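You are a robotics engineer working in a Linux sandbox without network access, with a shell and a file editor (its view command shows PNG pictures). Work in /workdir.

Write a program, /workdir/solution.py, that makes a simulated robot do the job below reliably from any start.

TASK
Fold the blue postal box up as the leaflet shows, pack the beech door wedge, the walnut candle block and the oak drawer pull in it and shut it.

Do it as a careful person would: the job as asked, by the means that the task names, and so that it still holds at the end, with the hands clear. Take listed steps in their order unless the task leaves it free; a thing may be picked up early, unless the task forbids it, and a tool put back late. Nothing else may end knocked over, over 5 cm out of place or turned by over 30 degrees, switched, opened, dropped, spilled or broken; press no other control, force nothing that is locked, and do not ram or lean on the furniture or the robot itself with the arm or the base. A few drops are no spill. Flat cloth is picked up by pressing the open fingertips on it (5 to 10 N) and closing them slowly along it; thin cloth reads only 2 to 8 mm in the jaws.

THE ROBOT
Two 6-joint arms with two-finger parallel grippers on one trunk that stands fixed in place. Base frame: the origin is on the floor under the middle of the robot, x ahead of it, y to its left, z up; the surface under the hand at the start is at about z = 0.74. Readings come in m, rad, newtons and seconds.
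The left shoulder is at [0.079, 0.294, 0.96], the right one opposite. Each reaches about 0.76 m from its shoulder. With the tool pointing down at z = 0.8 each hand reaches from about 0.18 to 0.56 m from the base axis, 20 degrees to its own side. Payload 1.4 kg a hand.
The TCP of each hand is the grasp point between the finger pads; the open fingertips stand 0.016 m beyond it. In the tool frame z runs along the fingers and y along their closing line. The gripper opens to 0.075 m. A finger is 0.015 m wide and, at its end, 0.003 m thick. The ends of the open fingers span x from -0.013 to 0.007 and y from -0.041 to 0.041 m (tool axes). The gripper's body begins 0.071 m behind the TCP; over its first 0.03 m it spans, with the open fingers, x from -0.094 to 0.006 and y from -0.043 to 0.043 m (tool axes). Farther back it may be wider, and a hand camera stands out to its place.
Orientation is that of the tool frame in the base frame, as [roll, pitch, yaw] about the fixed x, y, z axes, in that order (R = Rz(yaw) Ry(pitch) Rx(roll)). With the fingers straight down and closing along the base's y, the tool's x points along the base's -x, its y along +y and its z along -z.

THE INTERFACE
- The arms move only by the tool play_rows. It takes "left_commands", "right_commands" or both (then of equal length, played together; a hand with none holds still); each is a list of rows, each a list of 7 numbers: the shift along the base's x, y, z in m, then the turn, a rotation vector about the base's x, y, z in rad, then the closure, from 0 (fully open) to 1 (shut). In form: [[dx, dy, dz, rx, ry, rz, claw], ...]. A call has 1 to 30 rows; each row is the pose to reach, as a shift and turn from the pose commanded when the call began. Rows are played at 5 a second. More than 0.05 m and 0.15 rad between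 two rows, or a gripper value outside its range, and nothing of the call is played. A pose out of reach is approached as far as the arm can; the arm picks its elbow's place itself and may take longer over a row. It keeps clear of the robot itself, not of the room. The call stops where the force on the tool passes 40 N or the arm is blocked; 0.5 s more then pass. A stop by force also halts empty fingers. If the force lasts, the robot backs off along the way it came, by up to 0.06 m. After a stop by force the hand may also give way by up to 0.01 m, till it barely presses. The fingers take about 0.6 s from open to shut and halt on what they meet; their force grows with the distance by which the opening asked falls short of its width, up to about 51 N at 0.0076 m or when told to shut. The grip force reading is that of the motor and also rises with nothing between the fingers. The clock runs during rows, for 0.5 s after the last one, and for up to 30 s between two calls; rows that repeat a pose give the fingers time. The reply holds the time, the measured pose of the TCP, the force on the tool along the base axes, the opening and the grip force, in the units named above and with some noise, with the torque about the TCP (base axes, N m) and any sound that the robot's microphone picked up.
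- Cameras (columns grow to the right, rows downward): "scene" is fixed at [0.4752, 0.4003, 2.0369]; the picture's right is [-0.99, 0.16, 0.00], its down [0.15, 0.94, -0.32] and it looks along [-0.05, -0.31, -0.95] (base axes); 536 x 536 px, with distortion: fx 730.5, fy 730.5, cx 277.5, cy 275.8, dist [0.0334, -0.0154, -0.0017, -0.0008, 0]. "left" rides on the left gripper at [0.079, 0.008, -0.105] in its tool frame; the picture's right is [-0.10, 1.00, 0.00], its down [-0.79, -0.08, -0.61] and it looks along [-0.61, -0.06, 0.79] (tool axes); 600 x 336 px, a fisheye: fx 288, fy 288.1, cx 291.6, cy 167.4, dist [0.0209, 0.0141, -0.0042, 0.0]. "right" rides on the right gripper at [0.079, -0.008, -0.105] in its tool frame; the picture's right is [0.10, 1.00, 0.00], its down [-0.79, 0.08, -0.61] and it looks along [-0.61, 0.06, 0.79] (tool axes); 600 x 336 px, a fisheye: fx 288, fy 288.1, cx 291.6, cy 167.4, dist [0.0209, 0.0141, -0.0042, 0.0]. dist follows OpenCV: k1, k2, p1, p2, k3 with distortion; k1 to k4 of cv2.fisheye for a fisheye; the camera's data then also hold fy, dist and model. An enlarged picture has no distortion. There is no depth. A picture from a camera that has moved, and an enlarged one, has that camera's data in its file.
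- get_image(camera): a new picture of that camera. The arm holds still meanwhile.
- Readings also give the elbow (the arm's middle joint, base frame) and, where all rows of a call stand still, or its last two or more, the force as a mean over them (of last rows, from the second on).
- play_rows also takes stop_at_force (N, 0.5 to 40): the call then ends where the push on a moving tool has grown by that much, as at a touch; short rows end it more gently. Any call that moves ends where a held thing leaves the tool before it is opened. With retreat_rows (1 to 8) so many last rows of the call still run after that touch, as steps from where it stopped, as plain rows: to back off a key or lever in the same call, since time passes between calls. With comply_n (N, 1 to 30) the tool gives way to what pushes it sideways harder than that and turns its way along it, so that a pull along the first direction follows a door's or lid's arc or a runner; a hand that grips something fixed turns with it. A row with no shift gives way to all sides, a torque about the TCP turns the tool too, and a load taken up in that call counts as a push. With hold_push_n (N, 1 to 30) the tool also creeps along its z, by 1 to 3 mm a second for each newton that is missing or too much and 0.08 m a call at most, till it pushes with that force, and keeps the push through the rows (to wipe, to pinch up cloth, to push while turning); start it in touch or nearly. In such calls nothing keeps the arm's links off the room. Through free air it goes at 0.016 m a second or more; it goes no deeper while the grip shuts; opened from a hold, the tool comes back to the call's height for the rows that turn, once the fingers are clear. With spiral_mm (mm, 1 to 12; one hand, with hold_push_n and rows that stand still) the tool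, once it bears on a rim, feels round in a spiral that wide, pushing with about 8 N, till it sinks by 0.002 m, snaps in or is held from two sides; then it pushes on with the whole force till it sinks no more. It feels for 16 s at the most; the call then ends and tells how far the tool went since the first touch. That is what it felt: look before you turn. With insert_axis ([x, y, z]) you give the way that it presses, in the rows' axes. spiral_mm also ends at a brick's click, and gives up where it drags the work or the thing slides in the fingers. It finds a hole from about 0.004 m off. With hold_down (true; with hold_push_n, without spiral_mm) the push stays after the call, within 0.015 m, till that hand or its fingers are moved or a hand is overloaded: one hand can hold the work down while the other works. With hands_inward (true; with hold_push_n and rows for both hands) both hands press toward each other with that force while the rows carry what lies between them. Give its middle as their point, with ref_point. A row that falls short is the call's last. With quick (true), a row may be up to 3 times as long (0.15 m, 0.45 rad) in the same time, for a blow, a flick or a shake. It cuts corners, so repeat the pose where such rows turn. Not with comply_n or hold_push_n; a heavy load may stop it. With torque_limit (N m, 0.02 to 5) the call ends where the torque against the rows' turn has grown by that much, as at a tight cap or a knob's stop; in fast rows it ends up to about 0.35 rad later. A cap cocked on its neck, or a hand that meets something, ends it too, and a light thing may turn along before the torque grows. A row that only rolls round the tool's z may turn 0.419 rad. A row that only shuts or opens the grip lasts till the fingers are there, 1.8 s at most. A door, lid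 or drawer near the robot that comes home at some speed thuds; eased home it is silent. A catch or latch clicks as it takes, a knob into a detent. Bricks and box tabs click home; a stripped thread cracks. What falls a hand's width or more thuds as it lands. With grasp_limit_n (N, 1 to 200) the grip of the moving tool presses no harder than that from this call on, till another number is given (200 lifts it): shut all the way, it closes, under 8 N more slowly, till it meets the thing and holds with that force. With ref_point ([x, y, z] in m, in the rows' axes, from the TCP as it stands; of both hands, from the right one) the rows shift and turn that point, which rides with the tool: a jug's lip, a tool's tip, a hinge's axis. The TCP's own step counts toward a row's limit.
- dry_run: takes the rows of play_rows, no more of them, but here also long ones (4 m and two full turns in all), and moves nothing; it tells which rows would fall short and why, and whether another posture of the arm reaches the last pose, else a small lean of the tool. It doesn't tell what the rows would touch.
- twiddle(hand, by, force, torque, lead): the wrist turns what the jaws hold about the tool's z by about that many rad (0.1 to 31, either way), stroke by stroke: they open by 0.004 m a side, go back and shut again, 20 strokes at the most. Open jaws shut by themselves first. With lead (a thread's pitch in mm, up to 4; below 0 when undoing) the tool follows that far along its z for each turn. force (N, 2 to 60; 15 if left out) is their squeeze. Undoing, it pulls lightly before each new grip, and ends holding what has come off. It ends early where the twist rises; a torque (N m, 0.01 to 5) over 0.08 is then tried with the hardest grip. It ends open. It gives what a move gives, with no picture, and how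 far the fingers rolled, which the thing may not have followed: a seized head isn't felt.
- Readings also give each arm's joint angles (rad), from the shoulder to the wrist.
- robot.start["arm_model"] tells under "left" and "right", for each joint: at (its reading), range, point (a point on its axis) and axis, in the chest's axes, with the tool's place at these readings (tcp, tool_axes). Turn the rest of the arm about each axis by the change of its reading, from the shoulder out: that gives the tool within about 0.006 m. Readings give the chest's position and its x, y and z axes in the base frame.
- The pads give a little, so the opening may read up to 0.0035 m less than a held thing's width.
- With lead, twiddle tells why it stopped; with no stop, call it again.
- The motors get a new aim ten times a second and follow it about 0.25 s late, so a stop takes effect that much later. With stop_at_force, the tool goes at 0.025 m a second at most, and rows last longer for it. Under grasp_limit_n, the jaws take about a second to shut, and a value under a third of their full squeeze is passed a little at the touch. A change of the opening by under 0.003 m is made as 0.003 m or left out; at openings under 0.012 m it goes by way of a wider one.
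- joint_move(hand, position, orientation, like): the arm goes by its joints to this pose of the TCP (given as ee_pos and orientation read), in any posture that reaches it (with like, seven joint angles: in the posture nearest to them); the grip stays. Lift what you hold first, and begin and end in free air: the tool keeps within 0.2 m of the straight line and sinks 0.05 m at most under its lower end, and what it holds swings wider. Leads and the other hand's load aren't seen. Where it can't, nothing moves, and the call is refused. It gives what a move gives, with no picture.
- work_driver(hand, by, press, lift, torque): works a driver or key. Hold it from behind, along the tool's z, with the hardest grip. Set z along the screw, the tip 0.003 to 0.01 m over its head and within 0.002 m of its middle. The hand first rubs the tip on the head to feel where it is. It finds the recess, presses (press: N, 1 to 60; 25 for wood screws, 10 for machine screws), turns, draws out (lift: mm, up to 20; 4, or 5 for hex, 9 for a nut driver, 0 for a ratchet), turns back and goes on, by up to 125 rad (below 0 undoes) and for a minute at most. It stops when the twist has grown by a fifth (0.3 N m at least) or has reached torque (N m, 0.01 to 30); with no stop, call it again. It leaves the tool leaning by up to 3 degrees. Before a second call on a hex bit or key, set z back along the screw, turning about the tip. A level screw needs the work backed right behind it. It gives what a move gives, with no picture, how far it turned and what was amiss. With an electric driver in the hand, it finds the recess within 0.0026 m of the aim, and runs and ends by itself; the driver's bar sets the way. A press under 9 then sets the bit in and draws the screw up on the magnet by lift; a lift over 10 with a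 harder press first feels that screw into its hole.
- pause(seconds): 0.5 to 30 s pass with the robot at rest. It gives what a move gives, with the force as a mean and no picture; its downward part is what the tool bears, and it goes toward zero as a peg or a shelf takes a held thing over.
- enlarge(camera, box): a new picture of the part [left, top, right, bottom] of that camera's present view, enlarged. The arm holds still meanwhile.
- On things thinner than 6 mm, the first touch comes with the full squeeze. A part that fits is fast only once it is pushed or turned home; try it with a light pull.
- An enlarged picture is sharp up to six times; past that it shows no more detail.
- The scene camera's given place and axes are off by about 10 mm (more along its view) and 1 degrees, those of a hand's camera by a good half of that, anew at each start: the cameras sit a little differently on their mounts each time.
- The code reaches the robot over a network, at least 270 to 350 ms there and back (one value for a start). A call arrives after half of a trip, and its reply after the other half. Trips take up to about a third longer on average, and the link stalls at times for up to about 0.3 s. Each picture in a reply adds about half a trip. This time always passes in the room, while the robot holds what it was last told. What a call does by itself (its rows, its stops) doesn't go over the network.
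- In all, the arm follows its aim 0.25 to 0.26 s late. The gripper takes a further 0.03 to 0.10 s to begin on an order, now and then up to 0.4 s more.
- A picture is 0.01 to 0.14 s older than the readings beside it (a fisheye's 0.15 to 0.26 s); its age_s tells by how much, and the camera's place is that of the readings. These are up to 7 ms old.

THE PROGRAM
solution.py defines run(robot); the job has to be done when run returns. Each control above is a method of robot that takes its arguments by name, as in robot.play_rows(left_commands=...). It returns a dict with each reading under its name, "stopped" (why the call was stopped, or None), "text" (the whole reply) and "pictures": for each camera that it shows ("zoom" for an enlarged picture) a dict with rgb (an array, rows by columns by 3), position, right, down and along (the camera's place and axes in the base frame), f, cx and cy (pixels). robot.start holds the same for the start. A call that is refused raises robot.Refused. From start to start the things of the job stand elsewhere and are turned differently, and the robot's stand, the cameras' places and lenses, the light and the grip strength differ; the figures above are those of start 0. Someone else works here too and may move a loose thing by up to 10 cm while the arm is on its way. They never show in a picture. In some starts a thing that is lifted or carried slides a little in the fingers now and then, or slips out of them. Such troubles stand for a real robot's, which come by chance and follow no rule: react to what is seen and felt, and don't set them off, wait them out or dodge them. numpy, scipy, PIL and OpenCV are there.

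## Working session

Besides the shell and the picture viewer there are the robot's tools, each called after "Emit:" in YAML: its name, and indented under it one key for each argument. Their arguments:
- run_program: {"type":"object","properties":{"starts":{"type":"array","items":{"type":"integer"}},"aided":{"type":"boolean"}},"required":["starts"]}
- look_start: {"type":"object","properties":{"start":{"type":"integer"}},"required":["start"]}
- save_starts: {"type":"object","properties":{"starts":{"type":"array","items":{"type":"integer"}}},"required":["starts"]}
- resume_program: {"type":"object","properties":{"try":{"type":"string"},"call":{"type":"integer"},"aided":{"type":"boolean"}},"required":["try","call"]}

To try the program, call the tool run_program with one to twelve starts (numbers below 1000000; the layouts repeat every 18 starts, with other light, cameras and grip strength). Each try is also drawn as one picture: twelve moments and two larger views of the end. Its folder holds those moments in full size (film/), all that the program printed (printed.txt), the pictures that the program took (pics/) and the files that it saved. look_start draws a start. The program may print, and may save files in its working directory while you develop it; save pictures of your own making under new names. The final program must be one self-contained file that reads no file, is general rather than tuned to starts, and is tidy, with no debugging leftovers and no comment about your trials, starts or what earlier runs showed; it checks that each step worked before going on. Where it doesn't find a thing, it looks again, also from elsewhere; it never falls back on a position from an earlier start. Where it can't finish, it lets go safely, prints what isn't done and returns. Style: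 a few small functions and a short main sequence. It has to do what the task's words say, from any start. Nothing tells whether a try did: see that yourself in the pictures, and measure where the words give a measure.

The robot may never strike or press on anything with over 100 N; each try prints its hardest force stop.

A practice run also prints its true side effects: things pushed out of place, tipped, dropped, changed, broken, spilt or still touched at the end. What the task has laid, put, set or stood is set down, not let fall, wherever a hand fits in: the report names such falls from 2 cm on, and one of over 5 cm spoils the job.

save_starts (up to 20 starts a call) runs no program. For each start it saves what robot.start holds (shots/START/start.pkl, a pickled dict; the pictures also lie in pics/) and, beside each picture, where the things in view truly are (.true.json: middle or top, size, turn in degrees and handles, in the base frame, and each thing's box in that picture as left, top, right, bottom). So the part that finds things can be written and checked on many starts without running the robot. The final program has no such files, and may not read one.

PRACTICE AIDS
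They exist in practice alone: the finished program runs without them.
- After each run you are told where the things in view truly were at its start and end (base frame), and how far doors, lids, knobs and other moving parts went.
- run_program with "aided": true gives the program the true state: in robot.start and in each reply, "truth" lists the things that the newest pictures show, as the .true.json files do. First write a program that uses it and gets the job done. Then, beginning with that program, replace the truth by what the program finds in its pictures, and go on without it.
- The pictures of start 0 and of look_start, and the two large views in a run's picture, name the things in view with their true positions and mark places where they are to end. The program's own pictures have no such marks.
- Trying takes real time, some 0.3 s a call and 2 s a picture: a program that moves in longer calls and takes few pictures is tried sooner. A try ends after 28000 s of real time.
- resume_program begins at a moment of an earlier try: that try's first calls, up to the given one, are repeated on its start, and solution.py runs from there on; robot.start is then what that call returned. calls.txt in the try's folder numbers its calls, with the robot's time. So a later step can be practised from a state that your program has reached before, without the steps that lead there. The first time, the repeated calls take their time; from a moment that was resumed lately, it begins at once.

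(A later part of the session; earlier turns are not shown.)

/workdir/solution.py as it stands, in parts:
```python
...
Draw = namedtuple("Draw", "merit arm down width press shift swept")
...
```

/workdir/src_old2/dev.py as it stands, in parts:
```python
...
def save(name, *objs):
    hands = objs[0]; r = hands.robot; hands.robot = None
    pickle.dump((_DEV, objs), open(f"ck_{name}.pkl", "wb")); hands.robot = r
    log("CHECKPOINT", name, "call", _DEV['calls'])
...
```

Emit:
run_program:
  starts: [1010,1011,1012,1013,1014,1015,1016]

```text
start 1010: the program ran to its end; ended at 1323 s after 593 calls; force stops 0; side effects: none; picture: runs/088_start1010/film.png
truly, at the start (base frame, m): blue postal box middle [0.459, -0.03, 0.741], turned 140.0 degrees; beech door wedge middle [0.726, -0.023, 0.754], turned -10.0 degrees; blue postal box inside top [0.458, -0.031, 0.743], turned 140.0 degrees; walnut candle block middle [0.742, 0.121, 0.754], turned -53.0 degrees; oak drawer pull middle [0.644, 0.191, 0.754], turned -111.0 degrees; blue postal box right front ear middle [0.443, 0.125, 0.741], turned to -0.0 degrees (shut 90.0, open 0.0); blue postal box right back ear middle [0.304, -0.038, 0.741], turned to 0.0 degrees (shut 90.0, open 0.0); blue postal box right side middle [0.373, 0.043, 0.741], turned to 0.0 degrees (shut 90.0, open 0.0); blue postal box back wall middle [0.389, -0.111, 0.741], turned to -0.0 degrees (shut 90.0, open 0.0); blue postal box right lid wing middle [0.244, -0.126, 0.741], turned to 0.0 degrees (shut 90.0, open 0.0); blue postal box lid middle [0.323, -0.189, 0.741], turned to 0.0 degrees (shut 90.0, open 0.0); blue postal box lid flap middle [0.26, -0.263, 0.741], turned to 0.0 degrees (shut 90.0, open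 0.0); blue postal box front wall middle [0.528, 0.052, 0.741], turned to -0.0 degrees (shut 90.0, open 0.0); blue postal box left back ear middle [0.475, -0.184, 0.741], turned to 0.0 degrees (shut 90.0, open 0.0); blue postal box left lid wing middle [0.398, -0.257, 0.741], turned to 0.0 degrees (shut 90.0, open 0.0); blue postal box wall top middle [0.547, 0.074, 0.741], turned to -0.0 degrees (shut 90.0, open 0.0)
truly, at the end (base frame, m): blue postal box middle [0.355, -0.12, 0.741], turned -175.0 degrees; blue postal box inside top [0.355, -0.121, 0.743], turned -175.0 degrees; blue postal box right back ear middle [0.303, -0.203, 0.767], turned to 89.5 degrees (shut 90.0, open 0.0); blue postal box back wall middle [0.362, -0.202, 0.767], turned to 87.7 degrees (shut 90.0, open 0.0); blue postal box left back ear middle [0.419, -0.193, 0.767], turned to 89.5 degrees (shut 90.0, open 0.0); blue postal box right lid wing middle [0.275, -0.131, 0.769], turned to 95.2 degrees (shut 90.0, open 0.0); blue postal box right side middle [0.269, -0.127, 0.767], turned to 89.8 degrees (shut 90.0, open 0.0); blue postal box lid middle [0.355, -0.127, 0.789], turned to 94.8 degrees (shut 90.0, open 0.0)
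truly, parts that move: blue postal box right front ear turns from 90 (shut) to 0 (open) degrees: -0 at the start, -7.1 to 157.4 on the way, 89.6 at the end; blue postal box right back ear turns from 90 (shut) to 0 (open) degrees: 0 at the start, -7 to 157.8 on the way, 89.5 at the end; blue postal box right side turns from 90 (shut) to 0 (open) degrees: 0 at the start, 0 to 138 on the way, 89.8 at the end; blue postal box back wall turns from 90 (shut) to 0 (open) degrees: -0 at the start, -0.7 to 90.5 on the way, 87.7 at the end; blue postal box right lid wing turns from 90 (shut) to 0 (open) degrees: 0 at the start, 0 to 160.4 on the way, 95.2 at the end; blue postal box lid turns from 90 (shut) to 0 (open) degrees: 0 at the start, -0.2 to 94.8 on the way, 94.8 at the end; blue postal box lid flap turns from 90 (shut) to 0 (open) degrees: 0 at the start, 0 to 113 on the way, 85 at the end; blue postal box front wall turns from 90 (shut) to 0 (open) degrees: -0 at the start, -2.2 to 91.3 on the way, 89.5 at the end
the front wall doesn't stay up
The box is folded, packed and shut.

start 1011: the program ran to its end; ended at 1282 s after 574 calls; force stops 0; side effects: none; picture: runs/088_start1011/film.png
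truly, at the start (base frame, m): blue postal box middle [0.441, -0.014, 0.741], turned 124.0 degrees; beech door wedge middle [0.748, 0.218, 0.754], turned 150.0 degrees; blue postal box inside top [0.44, -0.015, 0.743], turned 124.0 degrees; walnut candle block middle [0.643, 0.159, 0.754], turned 165.0 degrees; oak drawer pull middle [0.536, 0.213, 0.754], turned -47.0 degrees; blue postal box back wall middle [0.352, -0.074, 0.741], turned to -0.0 degrees (shut 90.0, open 0.0); blue postal box lid middle [0.268, -0.131, 0.741], turned to 0.0 degrees (shut 90.0, open 0.0); blue postal box left back ear middle [0.415, -0.166, 0.741], turned to 0.0 degrees (shut 90.0, open 0.0); blue postal box right back ear middle [0.29, 0.019, 0.741], turned to 0.0 degrees (shut 90.0, open 0.0); blue postal box left lid wing middle [0.322, -0.217, 0.741], turned to 0.0 degrees (shut 90.0, open 0.0); blue postal box right lid wing middle [0.208, -0.048, 0.741], turned to 0.0 degrees (shut 90.0, open 0.0); blue postal box right side middle [0.378, 0.079, 0.741], turned to 0.0 degrees (shut 90.0, open 0.0); blue postal box right front ear middle [0.468, 0.139, 0.741], turned to -0.0 degrees (shut 90.0, open 0.0); blue postal box lid flap middle [0.187, -0.185, 0.741], turned to 0.0 degrees (shut 90.0, open 0.0); blue postal box left side middle [0.504, -0.107, 0.741], turned to 0.0 degrees (shut 90.0, open 0.0); blue postal box front wall middle [0.53, 0.046, 0.741], turned to -0.0 degrees (shut 90.0, open 0.0)
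truly, at the end (base frame, m): blue postal box middle [0.441, 0.001, 0.741], turned 177.0 degrees; blue postal box inside top [0.441, -0.001, 0.743], turned 177.0 degrees
truly, parts that move: blue postal box back wall turns from 90 (shut) to 0 (open) degrees: -0 at the start, -1.2 to 90.6 on the way, 87.7 at the end; blue postal box lid turns from 90 (shut) to 0 (open) degrees: 0 at the start, -0.2 to 94.8 on the way, 94.8 at the end; blue postal box left back ear turns from 90 (shut) to 0 (open) degrees: 0 at the start, -10.3 to 155.8 on the way, 89.6 at the end; blue postal box right back ear turns from 90 (shut) to 0 (open) degrees: 0 at the start, -1.9 to 157.1 on the way, 89.5 at the end; blue postal box left lid wing turns from 90 (shut) to 0 (open) degrees: 0 at the start, 0 to 157.7 on the way, 93.3 at the end; blue postal box right lid wing turns from 90 (shut) to 0 (open) degrees: 0 at the start, 0 to 161.7 on the way, 94.5 at the end; blue postal box right side turns from 90 (shut) to 0 (open) degrees: 0 at the start, 0 to 135.7 on the way, 89.7 at the end; blue postal box right front ear turns from 90 (shut) to 0 (open) degrees: -0 at the start, -1.8 to 154.8 on the way, 89.6 at the end
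The box is folded, packed and shut.

start 1012: the program ran to its end; ended at 1311 s after 566 calls; force stops 0; side effects: none; picture: runs/088_start1012/film.png
truly, at the start (base frame, m): blue postal box middle [0.365, 0.216, 0.741], turned -168.0 degrees; beech door wedge middle [0.561, 0.518, 0.754], turned -9.0 degrees; blue postal box inside top [0.365, 0.215, 0.743], turned -168.0 degrees; walnut candle block middle [0.432, 0.48, 0.754], turned -143.0 degrees; oak drawer pull middle [0.32, 0.482, 0.754], turned -32.0 degrees; blue postal box right back ear middle [0.278, 0.088, 0.741], turned to 0.0 degrees (shut 90.0, open 0.0); blue postal box right lid wing middle [0.311, -0.013, 0.741], turned to 0.0 degrees (shut 90.0, open 0.0); blue postal box back wall middle [0.388, 0.112, 0.741], turned to -0.0 degrees (shut 90.0, open 0.0); blue postal box right side middle [0.255, 0.193, 0.741], turned to -0.0 degrees (shut 90.0, open 0.0); blue postal box lid middle [0.41, 0.012, 0.741], turned to 0.0 degrees (shut 90.0, open 0.0); blue postal box front wall middle [0.342, 0.321, 0.741], turned to -0.0 degrees (shut 90.0, open 0.0); blue postal box wall top middle [0.336, 0.349, 0.741], turned to -0.0 degrees (shut 90.0, open 0.0); blue postal box inner wall middle [0.33, 0.377, 0.741], turned to -0.0 degrees (shut 90.0, open 0.0); blue postal box right front ear middle [0.233, 0.298, 0.741], turned to -0.0 degrees (shut 90.0, open 0.0); blue postal box lid flap middle [0.43, -0.083, 0.741], turned to 0.0 degrees (shut 90.0, open 0.0); blue postal box left front ear middle [0.452, 0.345, 0.741], turned to -0.0 degrees (shut 90.0, open 0.0)
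truly, at the end (base frame, m): blue postal box middle [0.414, 0.057, 0.741], turned -179.0 degrees
truly, parts that move: blue postal box right back ear turns from 90 (shut) to 0 (open) degrees: 0 at the start, -4 to 157.1 on the way, 89.5 at the end; blue postal box right lid wing turns from 90 (shut) to 0 (open) degrees: 0 at the start, 0 to 159.7 on the way, 94.1 at the end; blue postal box back wall turns from 90 (shut) to 0 (open) degrees: -0 at the start, -0.8 to 90.5 on the way, 87.7 at the end; blue postal box right side turns from 90 (shut) to 0 (open) degrees: -0 at the start, -0 to 136.5 on the way, 89.7 at the end; blue postal box lid turns from 90 (shut) to 0 (open) degrees: 0 at the start, -1.4 to 94.8 on the way, 94.8 at the end; blue postal box front wall turns from 90 (shut) to 0 (open) degrees: -0 at the start, -3.7 to 91 on the way, 89.5 at the end; blue postal box wall top turns from 90 (shut) to 0 (open) degrees: -0 at the start, -0.2 to 97.3 on the way, 81.9 at the end; blue postal box inner wall turns from 90 (shut) to 0 (open) degrees: -0 at the start, -0.1 to 113.1 on the way, 97.3 at the end
The box is folded, packed and shut.

start 1013: the program ran to its end; ended at 1236 s after 583 calls; force stops 1, the hardest at 40 N; side effects: none; picture: runs/088_start1013/film.png
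truly, at the start (base frame, m): blue postal box middle [0.333, 0.192, 0.741], turned 178.0 degrees; beech door wedge middle [0.523, 0.565, 0.754], turned 56.0 degrees; blue postal box inside top [0.333, 0.191, 0.743], turned 178.0 degrees; walnut candle block middle [0.455, 0.423, 0.754], turned -74.0 degrees; oak drawer pull middle [0.282, 0.48, 0.754], turned -125.0 degrees; blue postal box right lid wing middle [0.226, -0.017, 0.741], turned to 0.0 degrees (shut 90.0, open 0.0); blue postal box lid middle [0.327, -0.017, 0.741], turned to 0.0 degrees (shut 90.0, open 0.0); blue postal box back wall middle [0.33, 0.085, 0.741], turned to -0.0 degrees (shut 90.0, open 0.0); blue postal box right back ear middle [0.218, 0.089, 0.741], turned to 0.0 degrees (shut 90.0, open 0.0); blue postal box inner wall middle [0.338, 0.357, 0.741], turned to -0.0 degrees (shut 90.0, open 0.0); blue postal box lid flap middle [0.325, -0.114, 0.741], turned to 0.0 degrees (shut 90.0, open 0.0); blue postal box wall top middle [0.337, 0.328, 0.741], turned to -0.0 degrees (shut 90.0, open 0.0); blue postal box front wall middle [0.336, 0.3, 0.741], turned to -0.0 degrees (shut 90.0, open 0.0); blue postal box right front ear middle [0.225, 0.303, 0.741], turned to -0.0 degrees (shut 90.0, open 0.0); blue postal box left lid wing middle [0.429, -0.023, 0.741], turned to 0.0 degrees (shut 90.0, open 0.0); blue postal box left back ear middle [0.442, 0.082, 0.741], turned to 0.0 degrees (shut 90.0, open 0.0)
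truly, at the end (base frame, m): blue postal box middle [0.424, 0.065, 0.741], turned 177.0 degrees; blue postal box inside top [0.423, 0.064, 0.743], turned 177.0 degrees; blue postal box right front ear middle [0.371, 0.147, 0.767], turned to 89.6 degrees (shut 90.0, open 0.0); blue postal box wall top middle [0.428, 0.144, 0.793], turned to 82.0 degrees (shut 90.0, open 0.0); blue postal box front wall middle [0.428, 0.147, 0.767], turned to 89.5 degrees (shut 90.0, open 0.0); blue postal box inner wall middle [0.428, 0.14, 0.768], turned to 97.1 degrees (shut 90.0, open 0.0); blue postal box lid flap middle [0.427, 0.135, 0.765], turned to 84.9 degrees (shut 90.0, open 0.0)
truly, parts that move: blue postal box right lid wing turns from 90 (shut) to 0 (open) degrees: 0 at the start, 0 to 157 on the way, 91.1 at the end; blue postal box lid turns from 90 (shut) to 0 (open) degrees: 0 at the start, -0.4 to 94.8 on the way, 94.8 at the end; blue postal box back wall turns from 90 (shut) to 0 (open) degrees: -0 at the start, -1.1 to 90.6 on the way, 87.7 at the end; blue postal box right back ear turns from 90 (shut) to 0 (open) degrees: 0 at the start, -8.5 to 155.9 on the way, 89.5 at the end; blue postal box inner wall turns from 90 (shut) to 0 (open) degrees: -0 at the start, -1.4 to 113 on the way, 97.1 at the end; blue postal box lid flap turns from 90 (shut) to 0 (open) degrees: 0 at the start, 0 to 115.2 on the way, 84.9 at the end; blue postal box wall top turns from 90 (shut) to 0 (open) degrees: -0 at the start, -0.1 to 92.4 on the way, 82 at the end; blue postal box front wall turns from 90 (shut) to 0 (open) degrees: -0 at the start, -0 to 91.4 on the way, 89.5 at the end
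a panel doesn't come up
a panel doesn't come up
The box is folded, packed and shut.

start 1014: the program ran to its end; ended at 1273 s after 565 calls; force stops 2, the hardest at 40 N; side effects: none; picture: runs/088_start1014/film.png
truly, at the start (base frame, m): blue postal box middle [0.357, -0.019, 0.741], turned 153.0 degrees; beech door wedge middle [0.608, 0.043, 0.754], turned 100.0 degrees; blue postal box inside top [0.356, -0.02, 0.743], turned 153.0 degrees; walnut candle block middle [0.675, -0.045, 0.754], turned 155.0 degrees; oak drawer pull middle [0.562, 0.226, 0.754], turned 47.0 degrees; blue postal box back wall middle [0.308, -0.115, 0.741], turned to -0.0 degrees (shut 90.0, open 0.0); blue postal box right back ear middle [0.209, -0.064, 0.741], turned to 0.0 degrees (shut 90.0, open 0.0); blue postal box right side middle [0.256, 0.032, 0.741], turned to 0.0 degrees (shut 90.0, open 0.0); blue postal box right lid wing middle [0.17, -0.163, 0.741], turned to 0.0 degrees (shut 90.0, open 0.0); blue postal box lid middle [0.262, -0.206, 0.741], turned to 0.0 degrees (shut 90.0, open 0.0); blue postal box right front ear middle [0.305, 0.128, 0.741], turned to -0.0 degrees (shut 90.0, open 0.0); blue postal box left back ear middle [0.409, -0.165, 0.741], turned to 0.0 degrees (shut 90.0, open 0.0); blue postal box wall top middle [0.418, 0.103, 0.741], turned to -0.0 degrees (shut 90.0, open 0.0); blue postal box front wall middle [0.405, 0.077, 0.741], turned to -0.0 degrees (shut 90.0, open 0.0); blue postal box inner wall middle [0.431, 0.128, 0.741], turned to -0.0 degrees (shut 90.0, open 0.0); blue postal box left side middle [0.457, -0.069, 0.741], turned to 0.0 degrees (shut 90.0, open 0.0)
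truly, at the end (base frame, m): blue postal box middle [0.351, -0.111, 0.741], turned 161.0 degrees; blue postal box inside top [0.35, -0.113, 0.743], turned 161.0 degrees; box leaflet middle [0.547, -0.325, 0.873], turned -130.0 degrees; blue postal box back wall middle [0.324, -0.19, 0.767], turned to 87.7 degrees (shut 90.0, open 0.0); blue postal box left back ear middle [0.381, -0.204, 0.767], turned to 89.7 degrees (shut 90.0, open 0.0); blue postal box right back ear middle [0.271, -0.167, 0.767], turned to 89.5 degrees (shut 90.0, open 0.0); blue postal box lid middle [0.349, -0.118, 0.789], turned to 94.8 degrees (shut 90.0, open 0.0); blue postal box left lid wing middle [0.426, -0.142, 0.769], turned to 94.3 degrees (shut 90.0, open 0.0); blue postal box left side middle [0.433, -0.139, 0.767], turned to 89.7 degrees (shut 90.0, open 0.0); blue postal box right lid wing middle [0.274, -0.09, 0.769], turned to 96.2 degrees (shut 90.0, open 0.0)
truly, parts that move: blue postal box back wall turns from 90 (shut) to 0 (open) degrees: -0 at the start, -2.2 to 90.5 on the way, 87.7 at the end; blue postal box right back ear turns from 90 (shut) to 0 (open) degrees: 0 at the start, -13.4 to 157.4 on the way, 89.5 at the end; blue postal box right side turns from 90 (shut) to 0 (open) degrees: 0 at the start, 0 to 141.1 on the way, 89.9 at the end; blue postal box right lid wing turns from 90 (shut) to 0 (open) degrees: 0 at the start, 0 to 162.8 on the way, 96.2 at the end; blue postal box lid turns from 90 (shut) to 0 (open) degrees: 0 at the start, -0.3 to 94.8 on the way, 94.8 at the end; blue postal box right front ear turns from 90 (shut) to 0 (open) degrees: -0 at the start, -13.4 to 157.4 on the way, 89.6 at the end; blue postal box left back ear turns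 from 90 (shut) to 0 (open) degrees: 0 at the start, -2.1 to 157.7 on the way, 89.7 at the end; blue postal box wall top turns from 90 (shut) to 0 (open) degrees: -0 at the start, -1.6 to 96.6 on the way, 79.9 at the end
The box is folded, packed and shut.

start 1015: the program ran to its end; ended at 1176 s after 509 calls; force stops 1, the hardest at 40 N; side effects: none; picture: runs/088_start1015/film.png
truly, at the start (base frame, m): blue postal box middle [0.405, -0.182, 0.741], turned 156.0 degrees; beech door wedge middle [0.664, -0.032, 0.754], turned -19.0 degrees; blue postal box inside top [0.404, -0.184, 0.743], turned 156.0 degrees; walnut candle block middle [0.533, 0.073, 0.754], turned -71.0 degrees; oak drawer pull middle [0.362, 0.104, 0.754], turned -23.0 degrees; blue postal box right side middle [0.303, -0.136, 0.741], turned to -0.0 degrees (shut 90.0, open 0.0); blue postal box back wall middle [0.361, -0.28, 0.741], turned to -0.0 degrees (shut 90.0, open 0.0); blue postal box right back ear middle [0.259, -0.234, 0.741], turned to 0.0 degrees (shut 90.0, open 0.0); blue postal box front wall middle [0.449, -0.085, 0.741], turned to -0.0 degrees (shut 90.0, open 0.0); blue postal box right front ear middle [0.347, -0.038, 0.741], turned to -0.0 degrees (shut 90.0, open 0.0); blue postal box left side middle [0.507, -0.229, 0.741], turned to -0.0 degrees (shut 90.0, open 0.0); blue postal box wall top middle [0.461, -0.058, 0.741], turned to -0.0 degrees (shut 90.0, open 0.0); blue postal box left back ear middle [0.463, -0.326, 0.741], turned to 0.0 degrees (shut 90.0, open 0.0); blue postal box inner wall middle [0.473, -0.032, 0.741], turned to -0.0 degrees (shut 90.0, open 0.0); blue postal box lid middle [0.319, -0.373, 0.741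], turned to -0.0 degrees (shut 90.0, open 0.0); blue postal box right lid wing middle [0.225, -0.334, 0.741], turned to 0.0 degrees (shut 90.0, open 0.0)
truly, at the end (base frame, m): blue postal box middle [0.342, -0.18, 0.741], turned 169.0 degrees; blue postal box right back ear middle [0.27, -0.246, 0.767], turned to 89.5 degrees (shut 90.0, open 0.0)
truly, parts that move: blue postal box right side turns from 90 (shut) to 0 (open) degrees: -0 at the start, -0 to 134.4 on the way, 89.7 at the end; blue postal box back wall turns from 90 (shut) to 0 (open) degrees: -0 at the start, -1.5 to 90.5 on the way, 87.6 at the end; blue postal box right back ear turns from 90 (shut) to 0 (open) degrees: 0 at the start, -0.4 to 156.7 on the way, 89.5 at the end; blue postal box front wall turns from 90 (shut) to 0 (open) degrees: -0 at the start, -1.9 to 91.3 on the way, 89.5 at the end; blue postal box right front ear turns from 90 (shut) to 0 (open) degrees: -0 at the start, -0.5 to 157.4 on the way, 89.6 at the end; blue postal box left side turns from 90 (shut) to 0 (open) degrees: -0 at the start, -0.1 to 137.3 on the way, 89.6 at the end; blue postal box wall top turns from 90 (shut) to 0 (open) degrees: -0 at the start, -0.3 to 97.2 on the way, 80.3 at the end; blue postal box left back ear turns from 90 (shut) to 0 (open) degrees: 0 at the start, -5.5 to 156.5 on the way, 89.4 at the end
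The box is folded, packed and shut.

start 1016: the program ran to its end; ended at 1185 s after 524 calls; force stops 3, the hardest at 40 N; side effects: none; picture: runs/088_start1016/film.png
truly, at the start (base frame, m): blue postal box middle [0.375, -0.195, 0.741], turned 119.0 degrees; beech door wedge middle [0.622, -0.089, 0.754], turned -160.0 degrees; blue postal box inside top [0.374, -0.195, 0.743], turned 119.0 degrees; walnut candle block middle [0.384, 0.106, 0.754], turned -102.0 degrees; oak drawer pull middle [0.486, 0.163, 0.754], turned 137.0 degrees; blue postal box back wall middle [0.281, -0.246, 0.741], turned to -0.0 degrees (shut 90.0, open 0.0); blue postal box left side middle [0.429, -0.293, 0.741], turned to 0.0 degrees (shut 90.0, open 0.0); blue postal box left back ear middle [0.336, -0.344, 0.741], turned to 0.0 degrees (shut 90.0, open 0.0); blue postal box front wall middle [0.469, -0.143, 0.741], turned to -0.0 degrees (shut 90.0, open 0.0); blue postal box right side middle [0.321, -0.096, 0.741], turned to 0.0 degrees (shut 90.0, open 0.0); blue postal box right back ear middle [0.227, -0.148, 0.741], turned to 0.0 degrees (shut 90.0, open 0.0); blue postal box left front ear middle [0.523, -0.241, 0.741], turned to -0.0 degrees (shut 90.0, open 0.0); blue postal box wall top middle [0.494, -0.129, 0.741], turned to -0.0 degrees (shut 90.0, open 0.0); blue postal box lid middle [0.192, -0.296, 0.741], turned to 0.0 degrees (shut 90.0, open 0.0); blue postal box right front ear middle [0.415, -0.045, 0.741], turned to -0.0 degrees (shut 90.0, open 0.0); blue postal box inner wall middle [0.519, -0.115, 0.741], turned to -0.0 degrees (shut 90.0, open 0.0)
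truly, at the end (base frame, m): blue postal box middle [0.418, -0.036, 0.741], turned 179.0 degrees; blue postal box inside top [0.418, -0.038, 0.743], turned 179.0 degrees; blue postal box right back ear middle [0.359, -0.113, 0.767], turned to 89.5 degrees (shut 90.0, open 0.0)
truly, parts that move: blue postal box back wall turns from 90 (shut) to 0 (open) degrees: -0 at the start, -6.6 to 90.5 on the way, 87.7 at the end; blue postal box left side turns from 90 (shut) to 0 (open) degrees: 0 at the start, 0 to 135.8 on the way, 89.7 at the end; blue postal box left back ear turns from 90 (shut) to 0 (open) degrees: 0 at the start, -2.6 to 143 on the way, 89.5 at the end; blue postal box front wall turns from 90 (shut) to 0 (open) degrees: -0 at the start, -0.3 to 91.2 on the way, 89.5 at the end; blue postal box right side turns from 90 (shut) to 0 (open) degrees: 0 at the start, 0 to 137.8 on the way, 89.7 at the end; blue postal box right back ear turns from 90 (shut) to 0 (open) degrees: 0 at the start, -6.5 to 155.1 on the way, 89.5 at the end; blue postal box left front ear turns from 90 (shut) to 0 (open) degrees: -0 at the start, -2.7 to 155 on the way, 89.6 at the end; blue postal box wall top turns from 90 (shut) to 0 (open) degrees: -0 at the start, -0.2 to 96.6 on the way, 81.5 at the end
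The box is folded, packed and shut.
```

```bash
cd /workdir; cmp solution.py runs/088_start1010/solution.py && echo same; ls runs/088_start1015/film; python3 - <<'E'
from PIL import Image, ImageDraw
import glob
runs=['087_start1007','087_start1008']+['088_start%d'%s for s in range(1010,1017)]
W=Image.new('RGB',(1800,1500),'white')
for k,r in enumerate(runs):
    f=sorted(glob.glob(f'runs/{r}/pics/*zoom*.png'))
    im=Image.open(f[-1]).convert('RGB'); im.thumbnail((600,500))
    ImageDraw.Draw(im).text((5,5),r,fill='red')
    W.paste(im,(600*(k%3),500*(k//3)))
W.save('my/ends_088.png')
E
for r in runs/087_start100[789] runs/088_*; do echo "$r: $(sort $r/printed.txt | uniq -c | tr '\n' ';' | cut -c1-260)"; done
```

```text
same
00_0s.png
01_32s.png
02_75s.png
03_127s.png
04_187s.png
05_275s.png
06_434s.png
07_600s.png
08_780s.png
09_912s.png
10_1018s.png
11_1176s.png
runs/087_start1007:       1 The box is folded, packed and shut.;      3 a panel doesn't come up;
runs/087_start1008:       1 The box is folded, packed and shut.;
runs/087_start1009:       1 Not done: rolling the inner wall in, folding the wings and the flap up, folding the back wall up, packing the drawer pull, packing the door wedge, packing the candle block, shutting the lid;     12 the inner wall's tabs don't click home;
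runs/088_start1010:       1 The box is folded, packed and shut.;      1 the front wall doesn't stay up;
runs/088_start1011:       1 The box is folded, packed and shut.;
runs/088_start1012:       1 The box is folded, packed and shut.;
runs/088_start1013:       1 The box is folded, packed and shut.;      2 a panel doesn't come up;
runs/088_start1014:       1 The box is folded, packed and shut.;
runs/088_start1015:       1 The box is folded, packed and shut.;
runs/088_start1016:       1 The box is folded, packed and shut.;
```

View /workdir/my/ends_088.png

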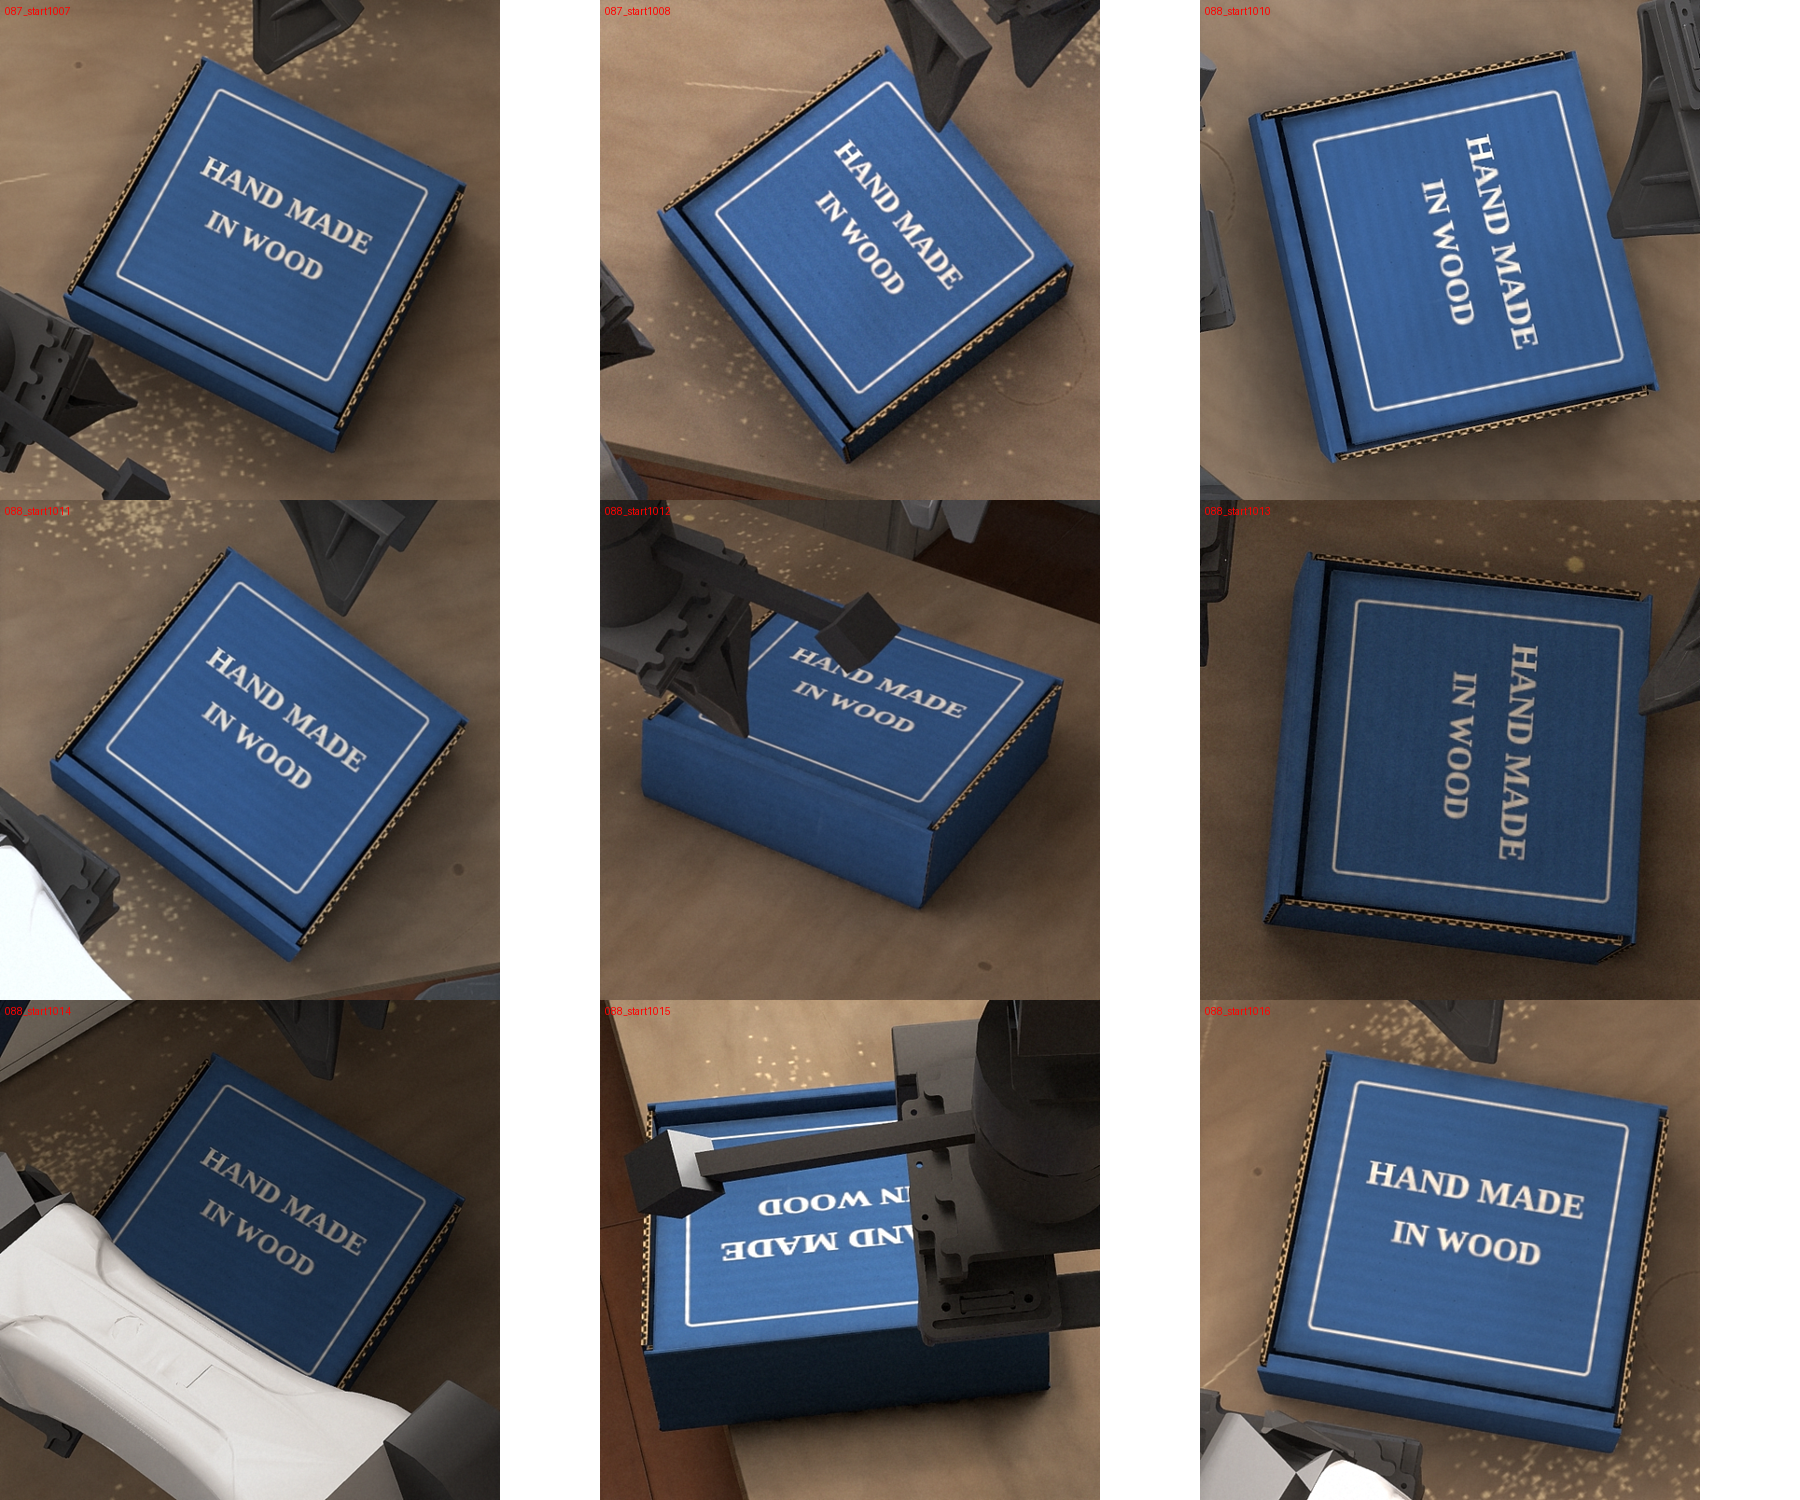

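View /workdir/runs/088_start1015/film.png

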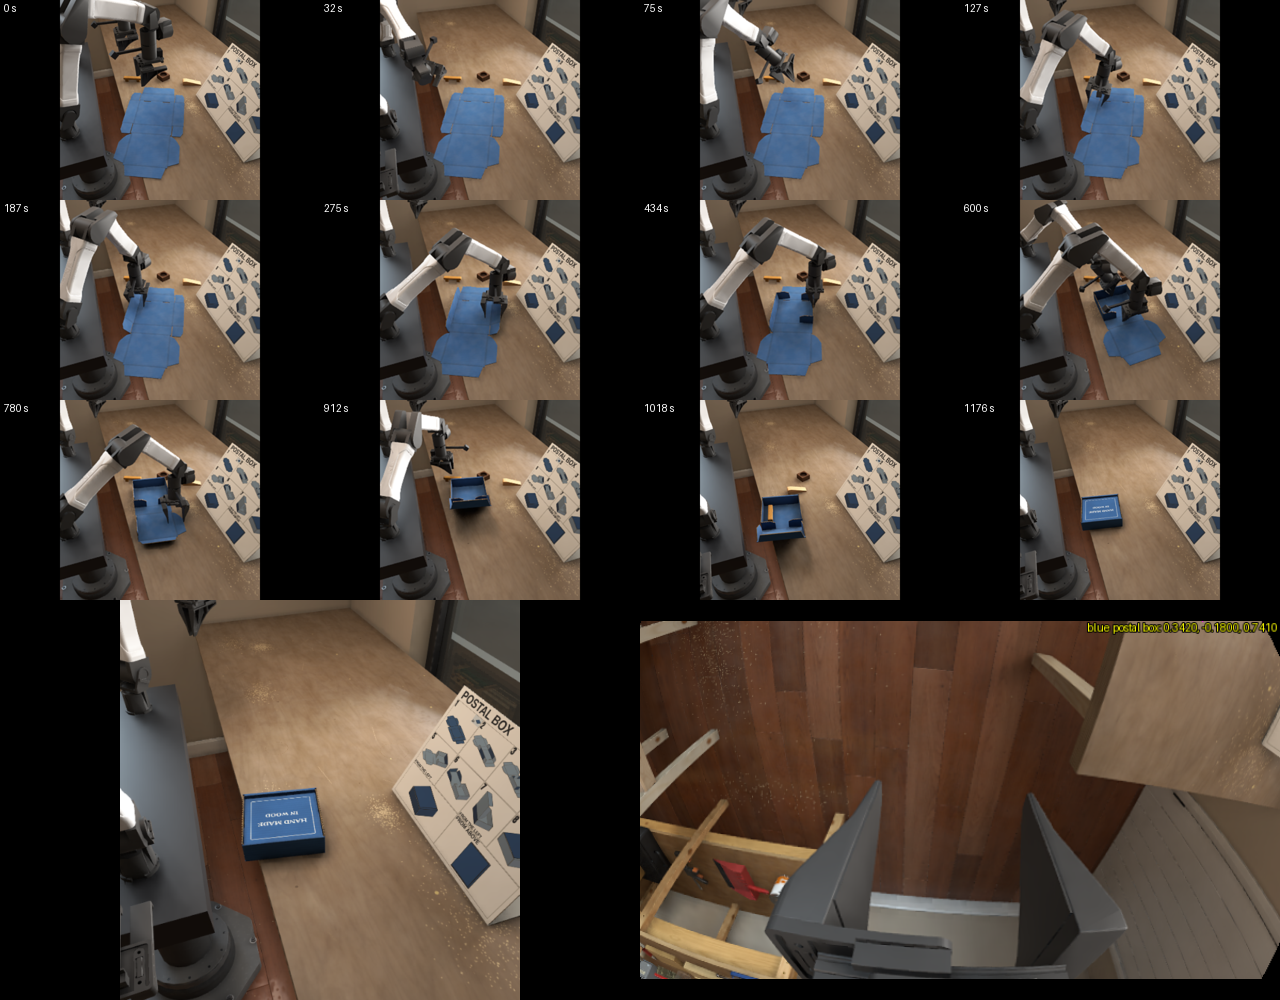

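View /workdir/runs/088_start1016/film.png

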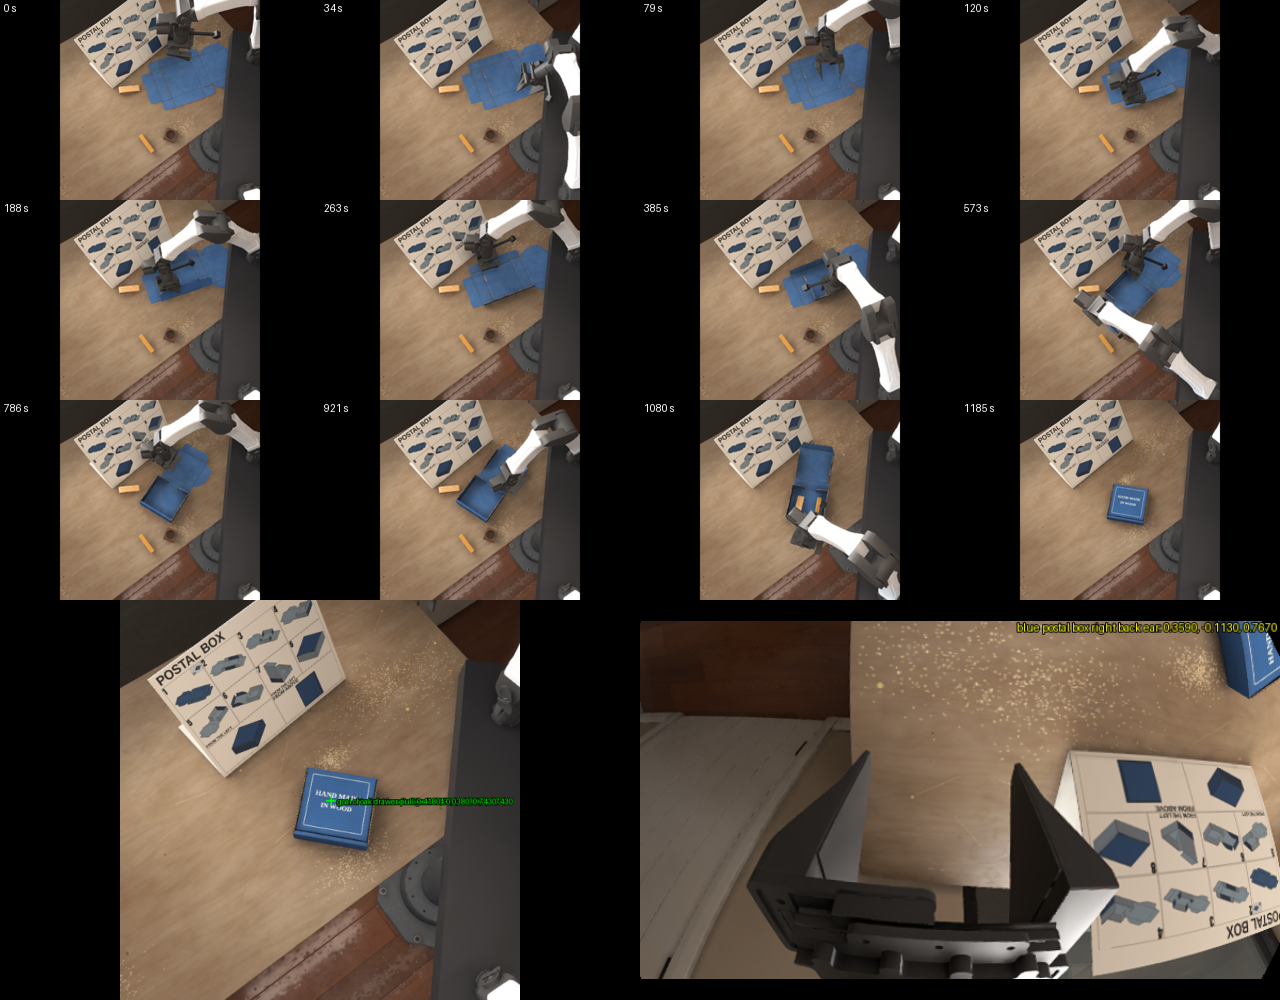

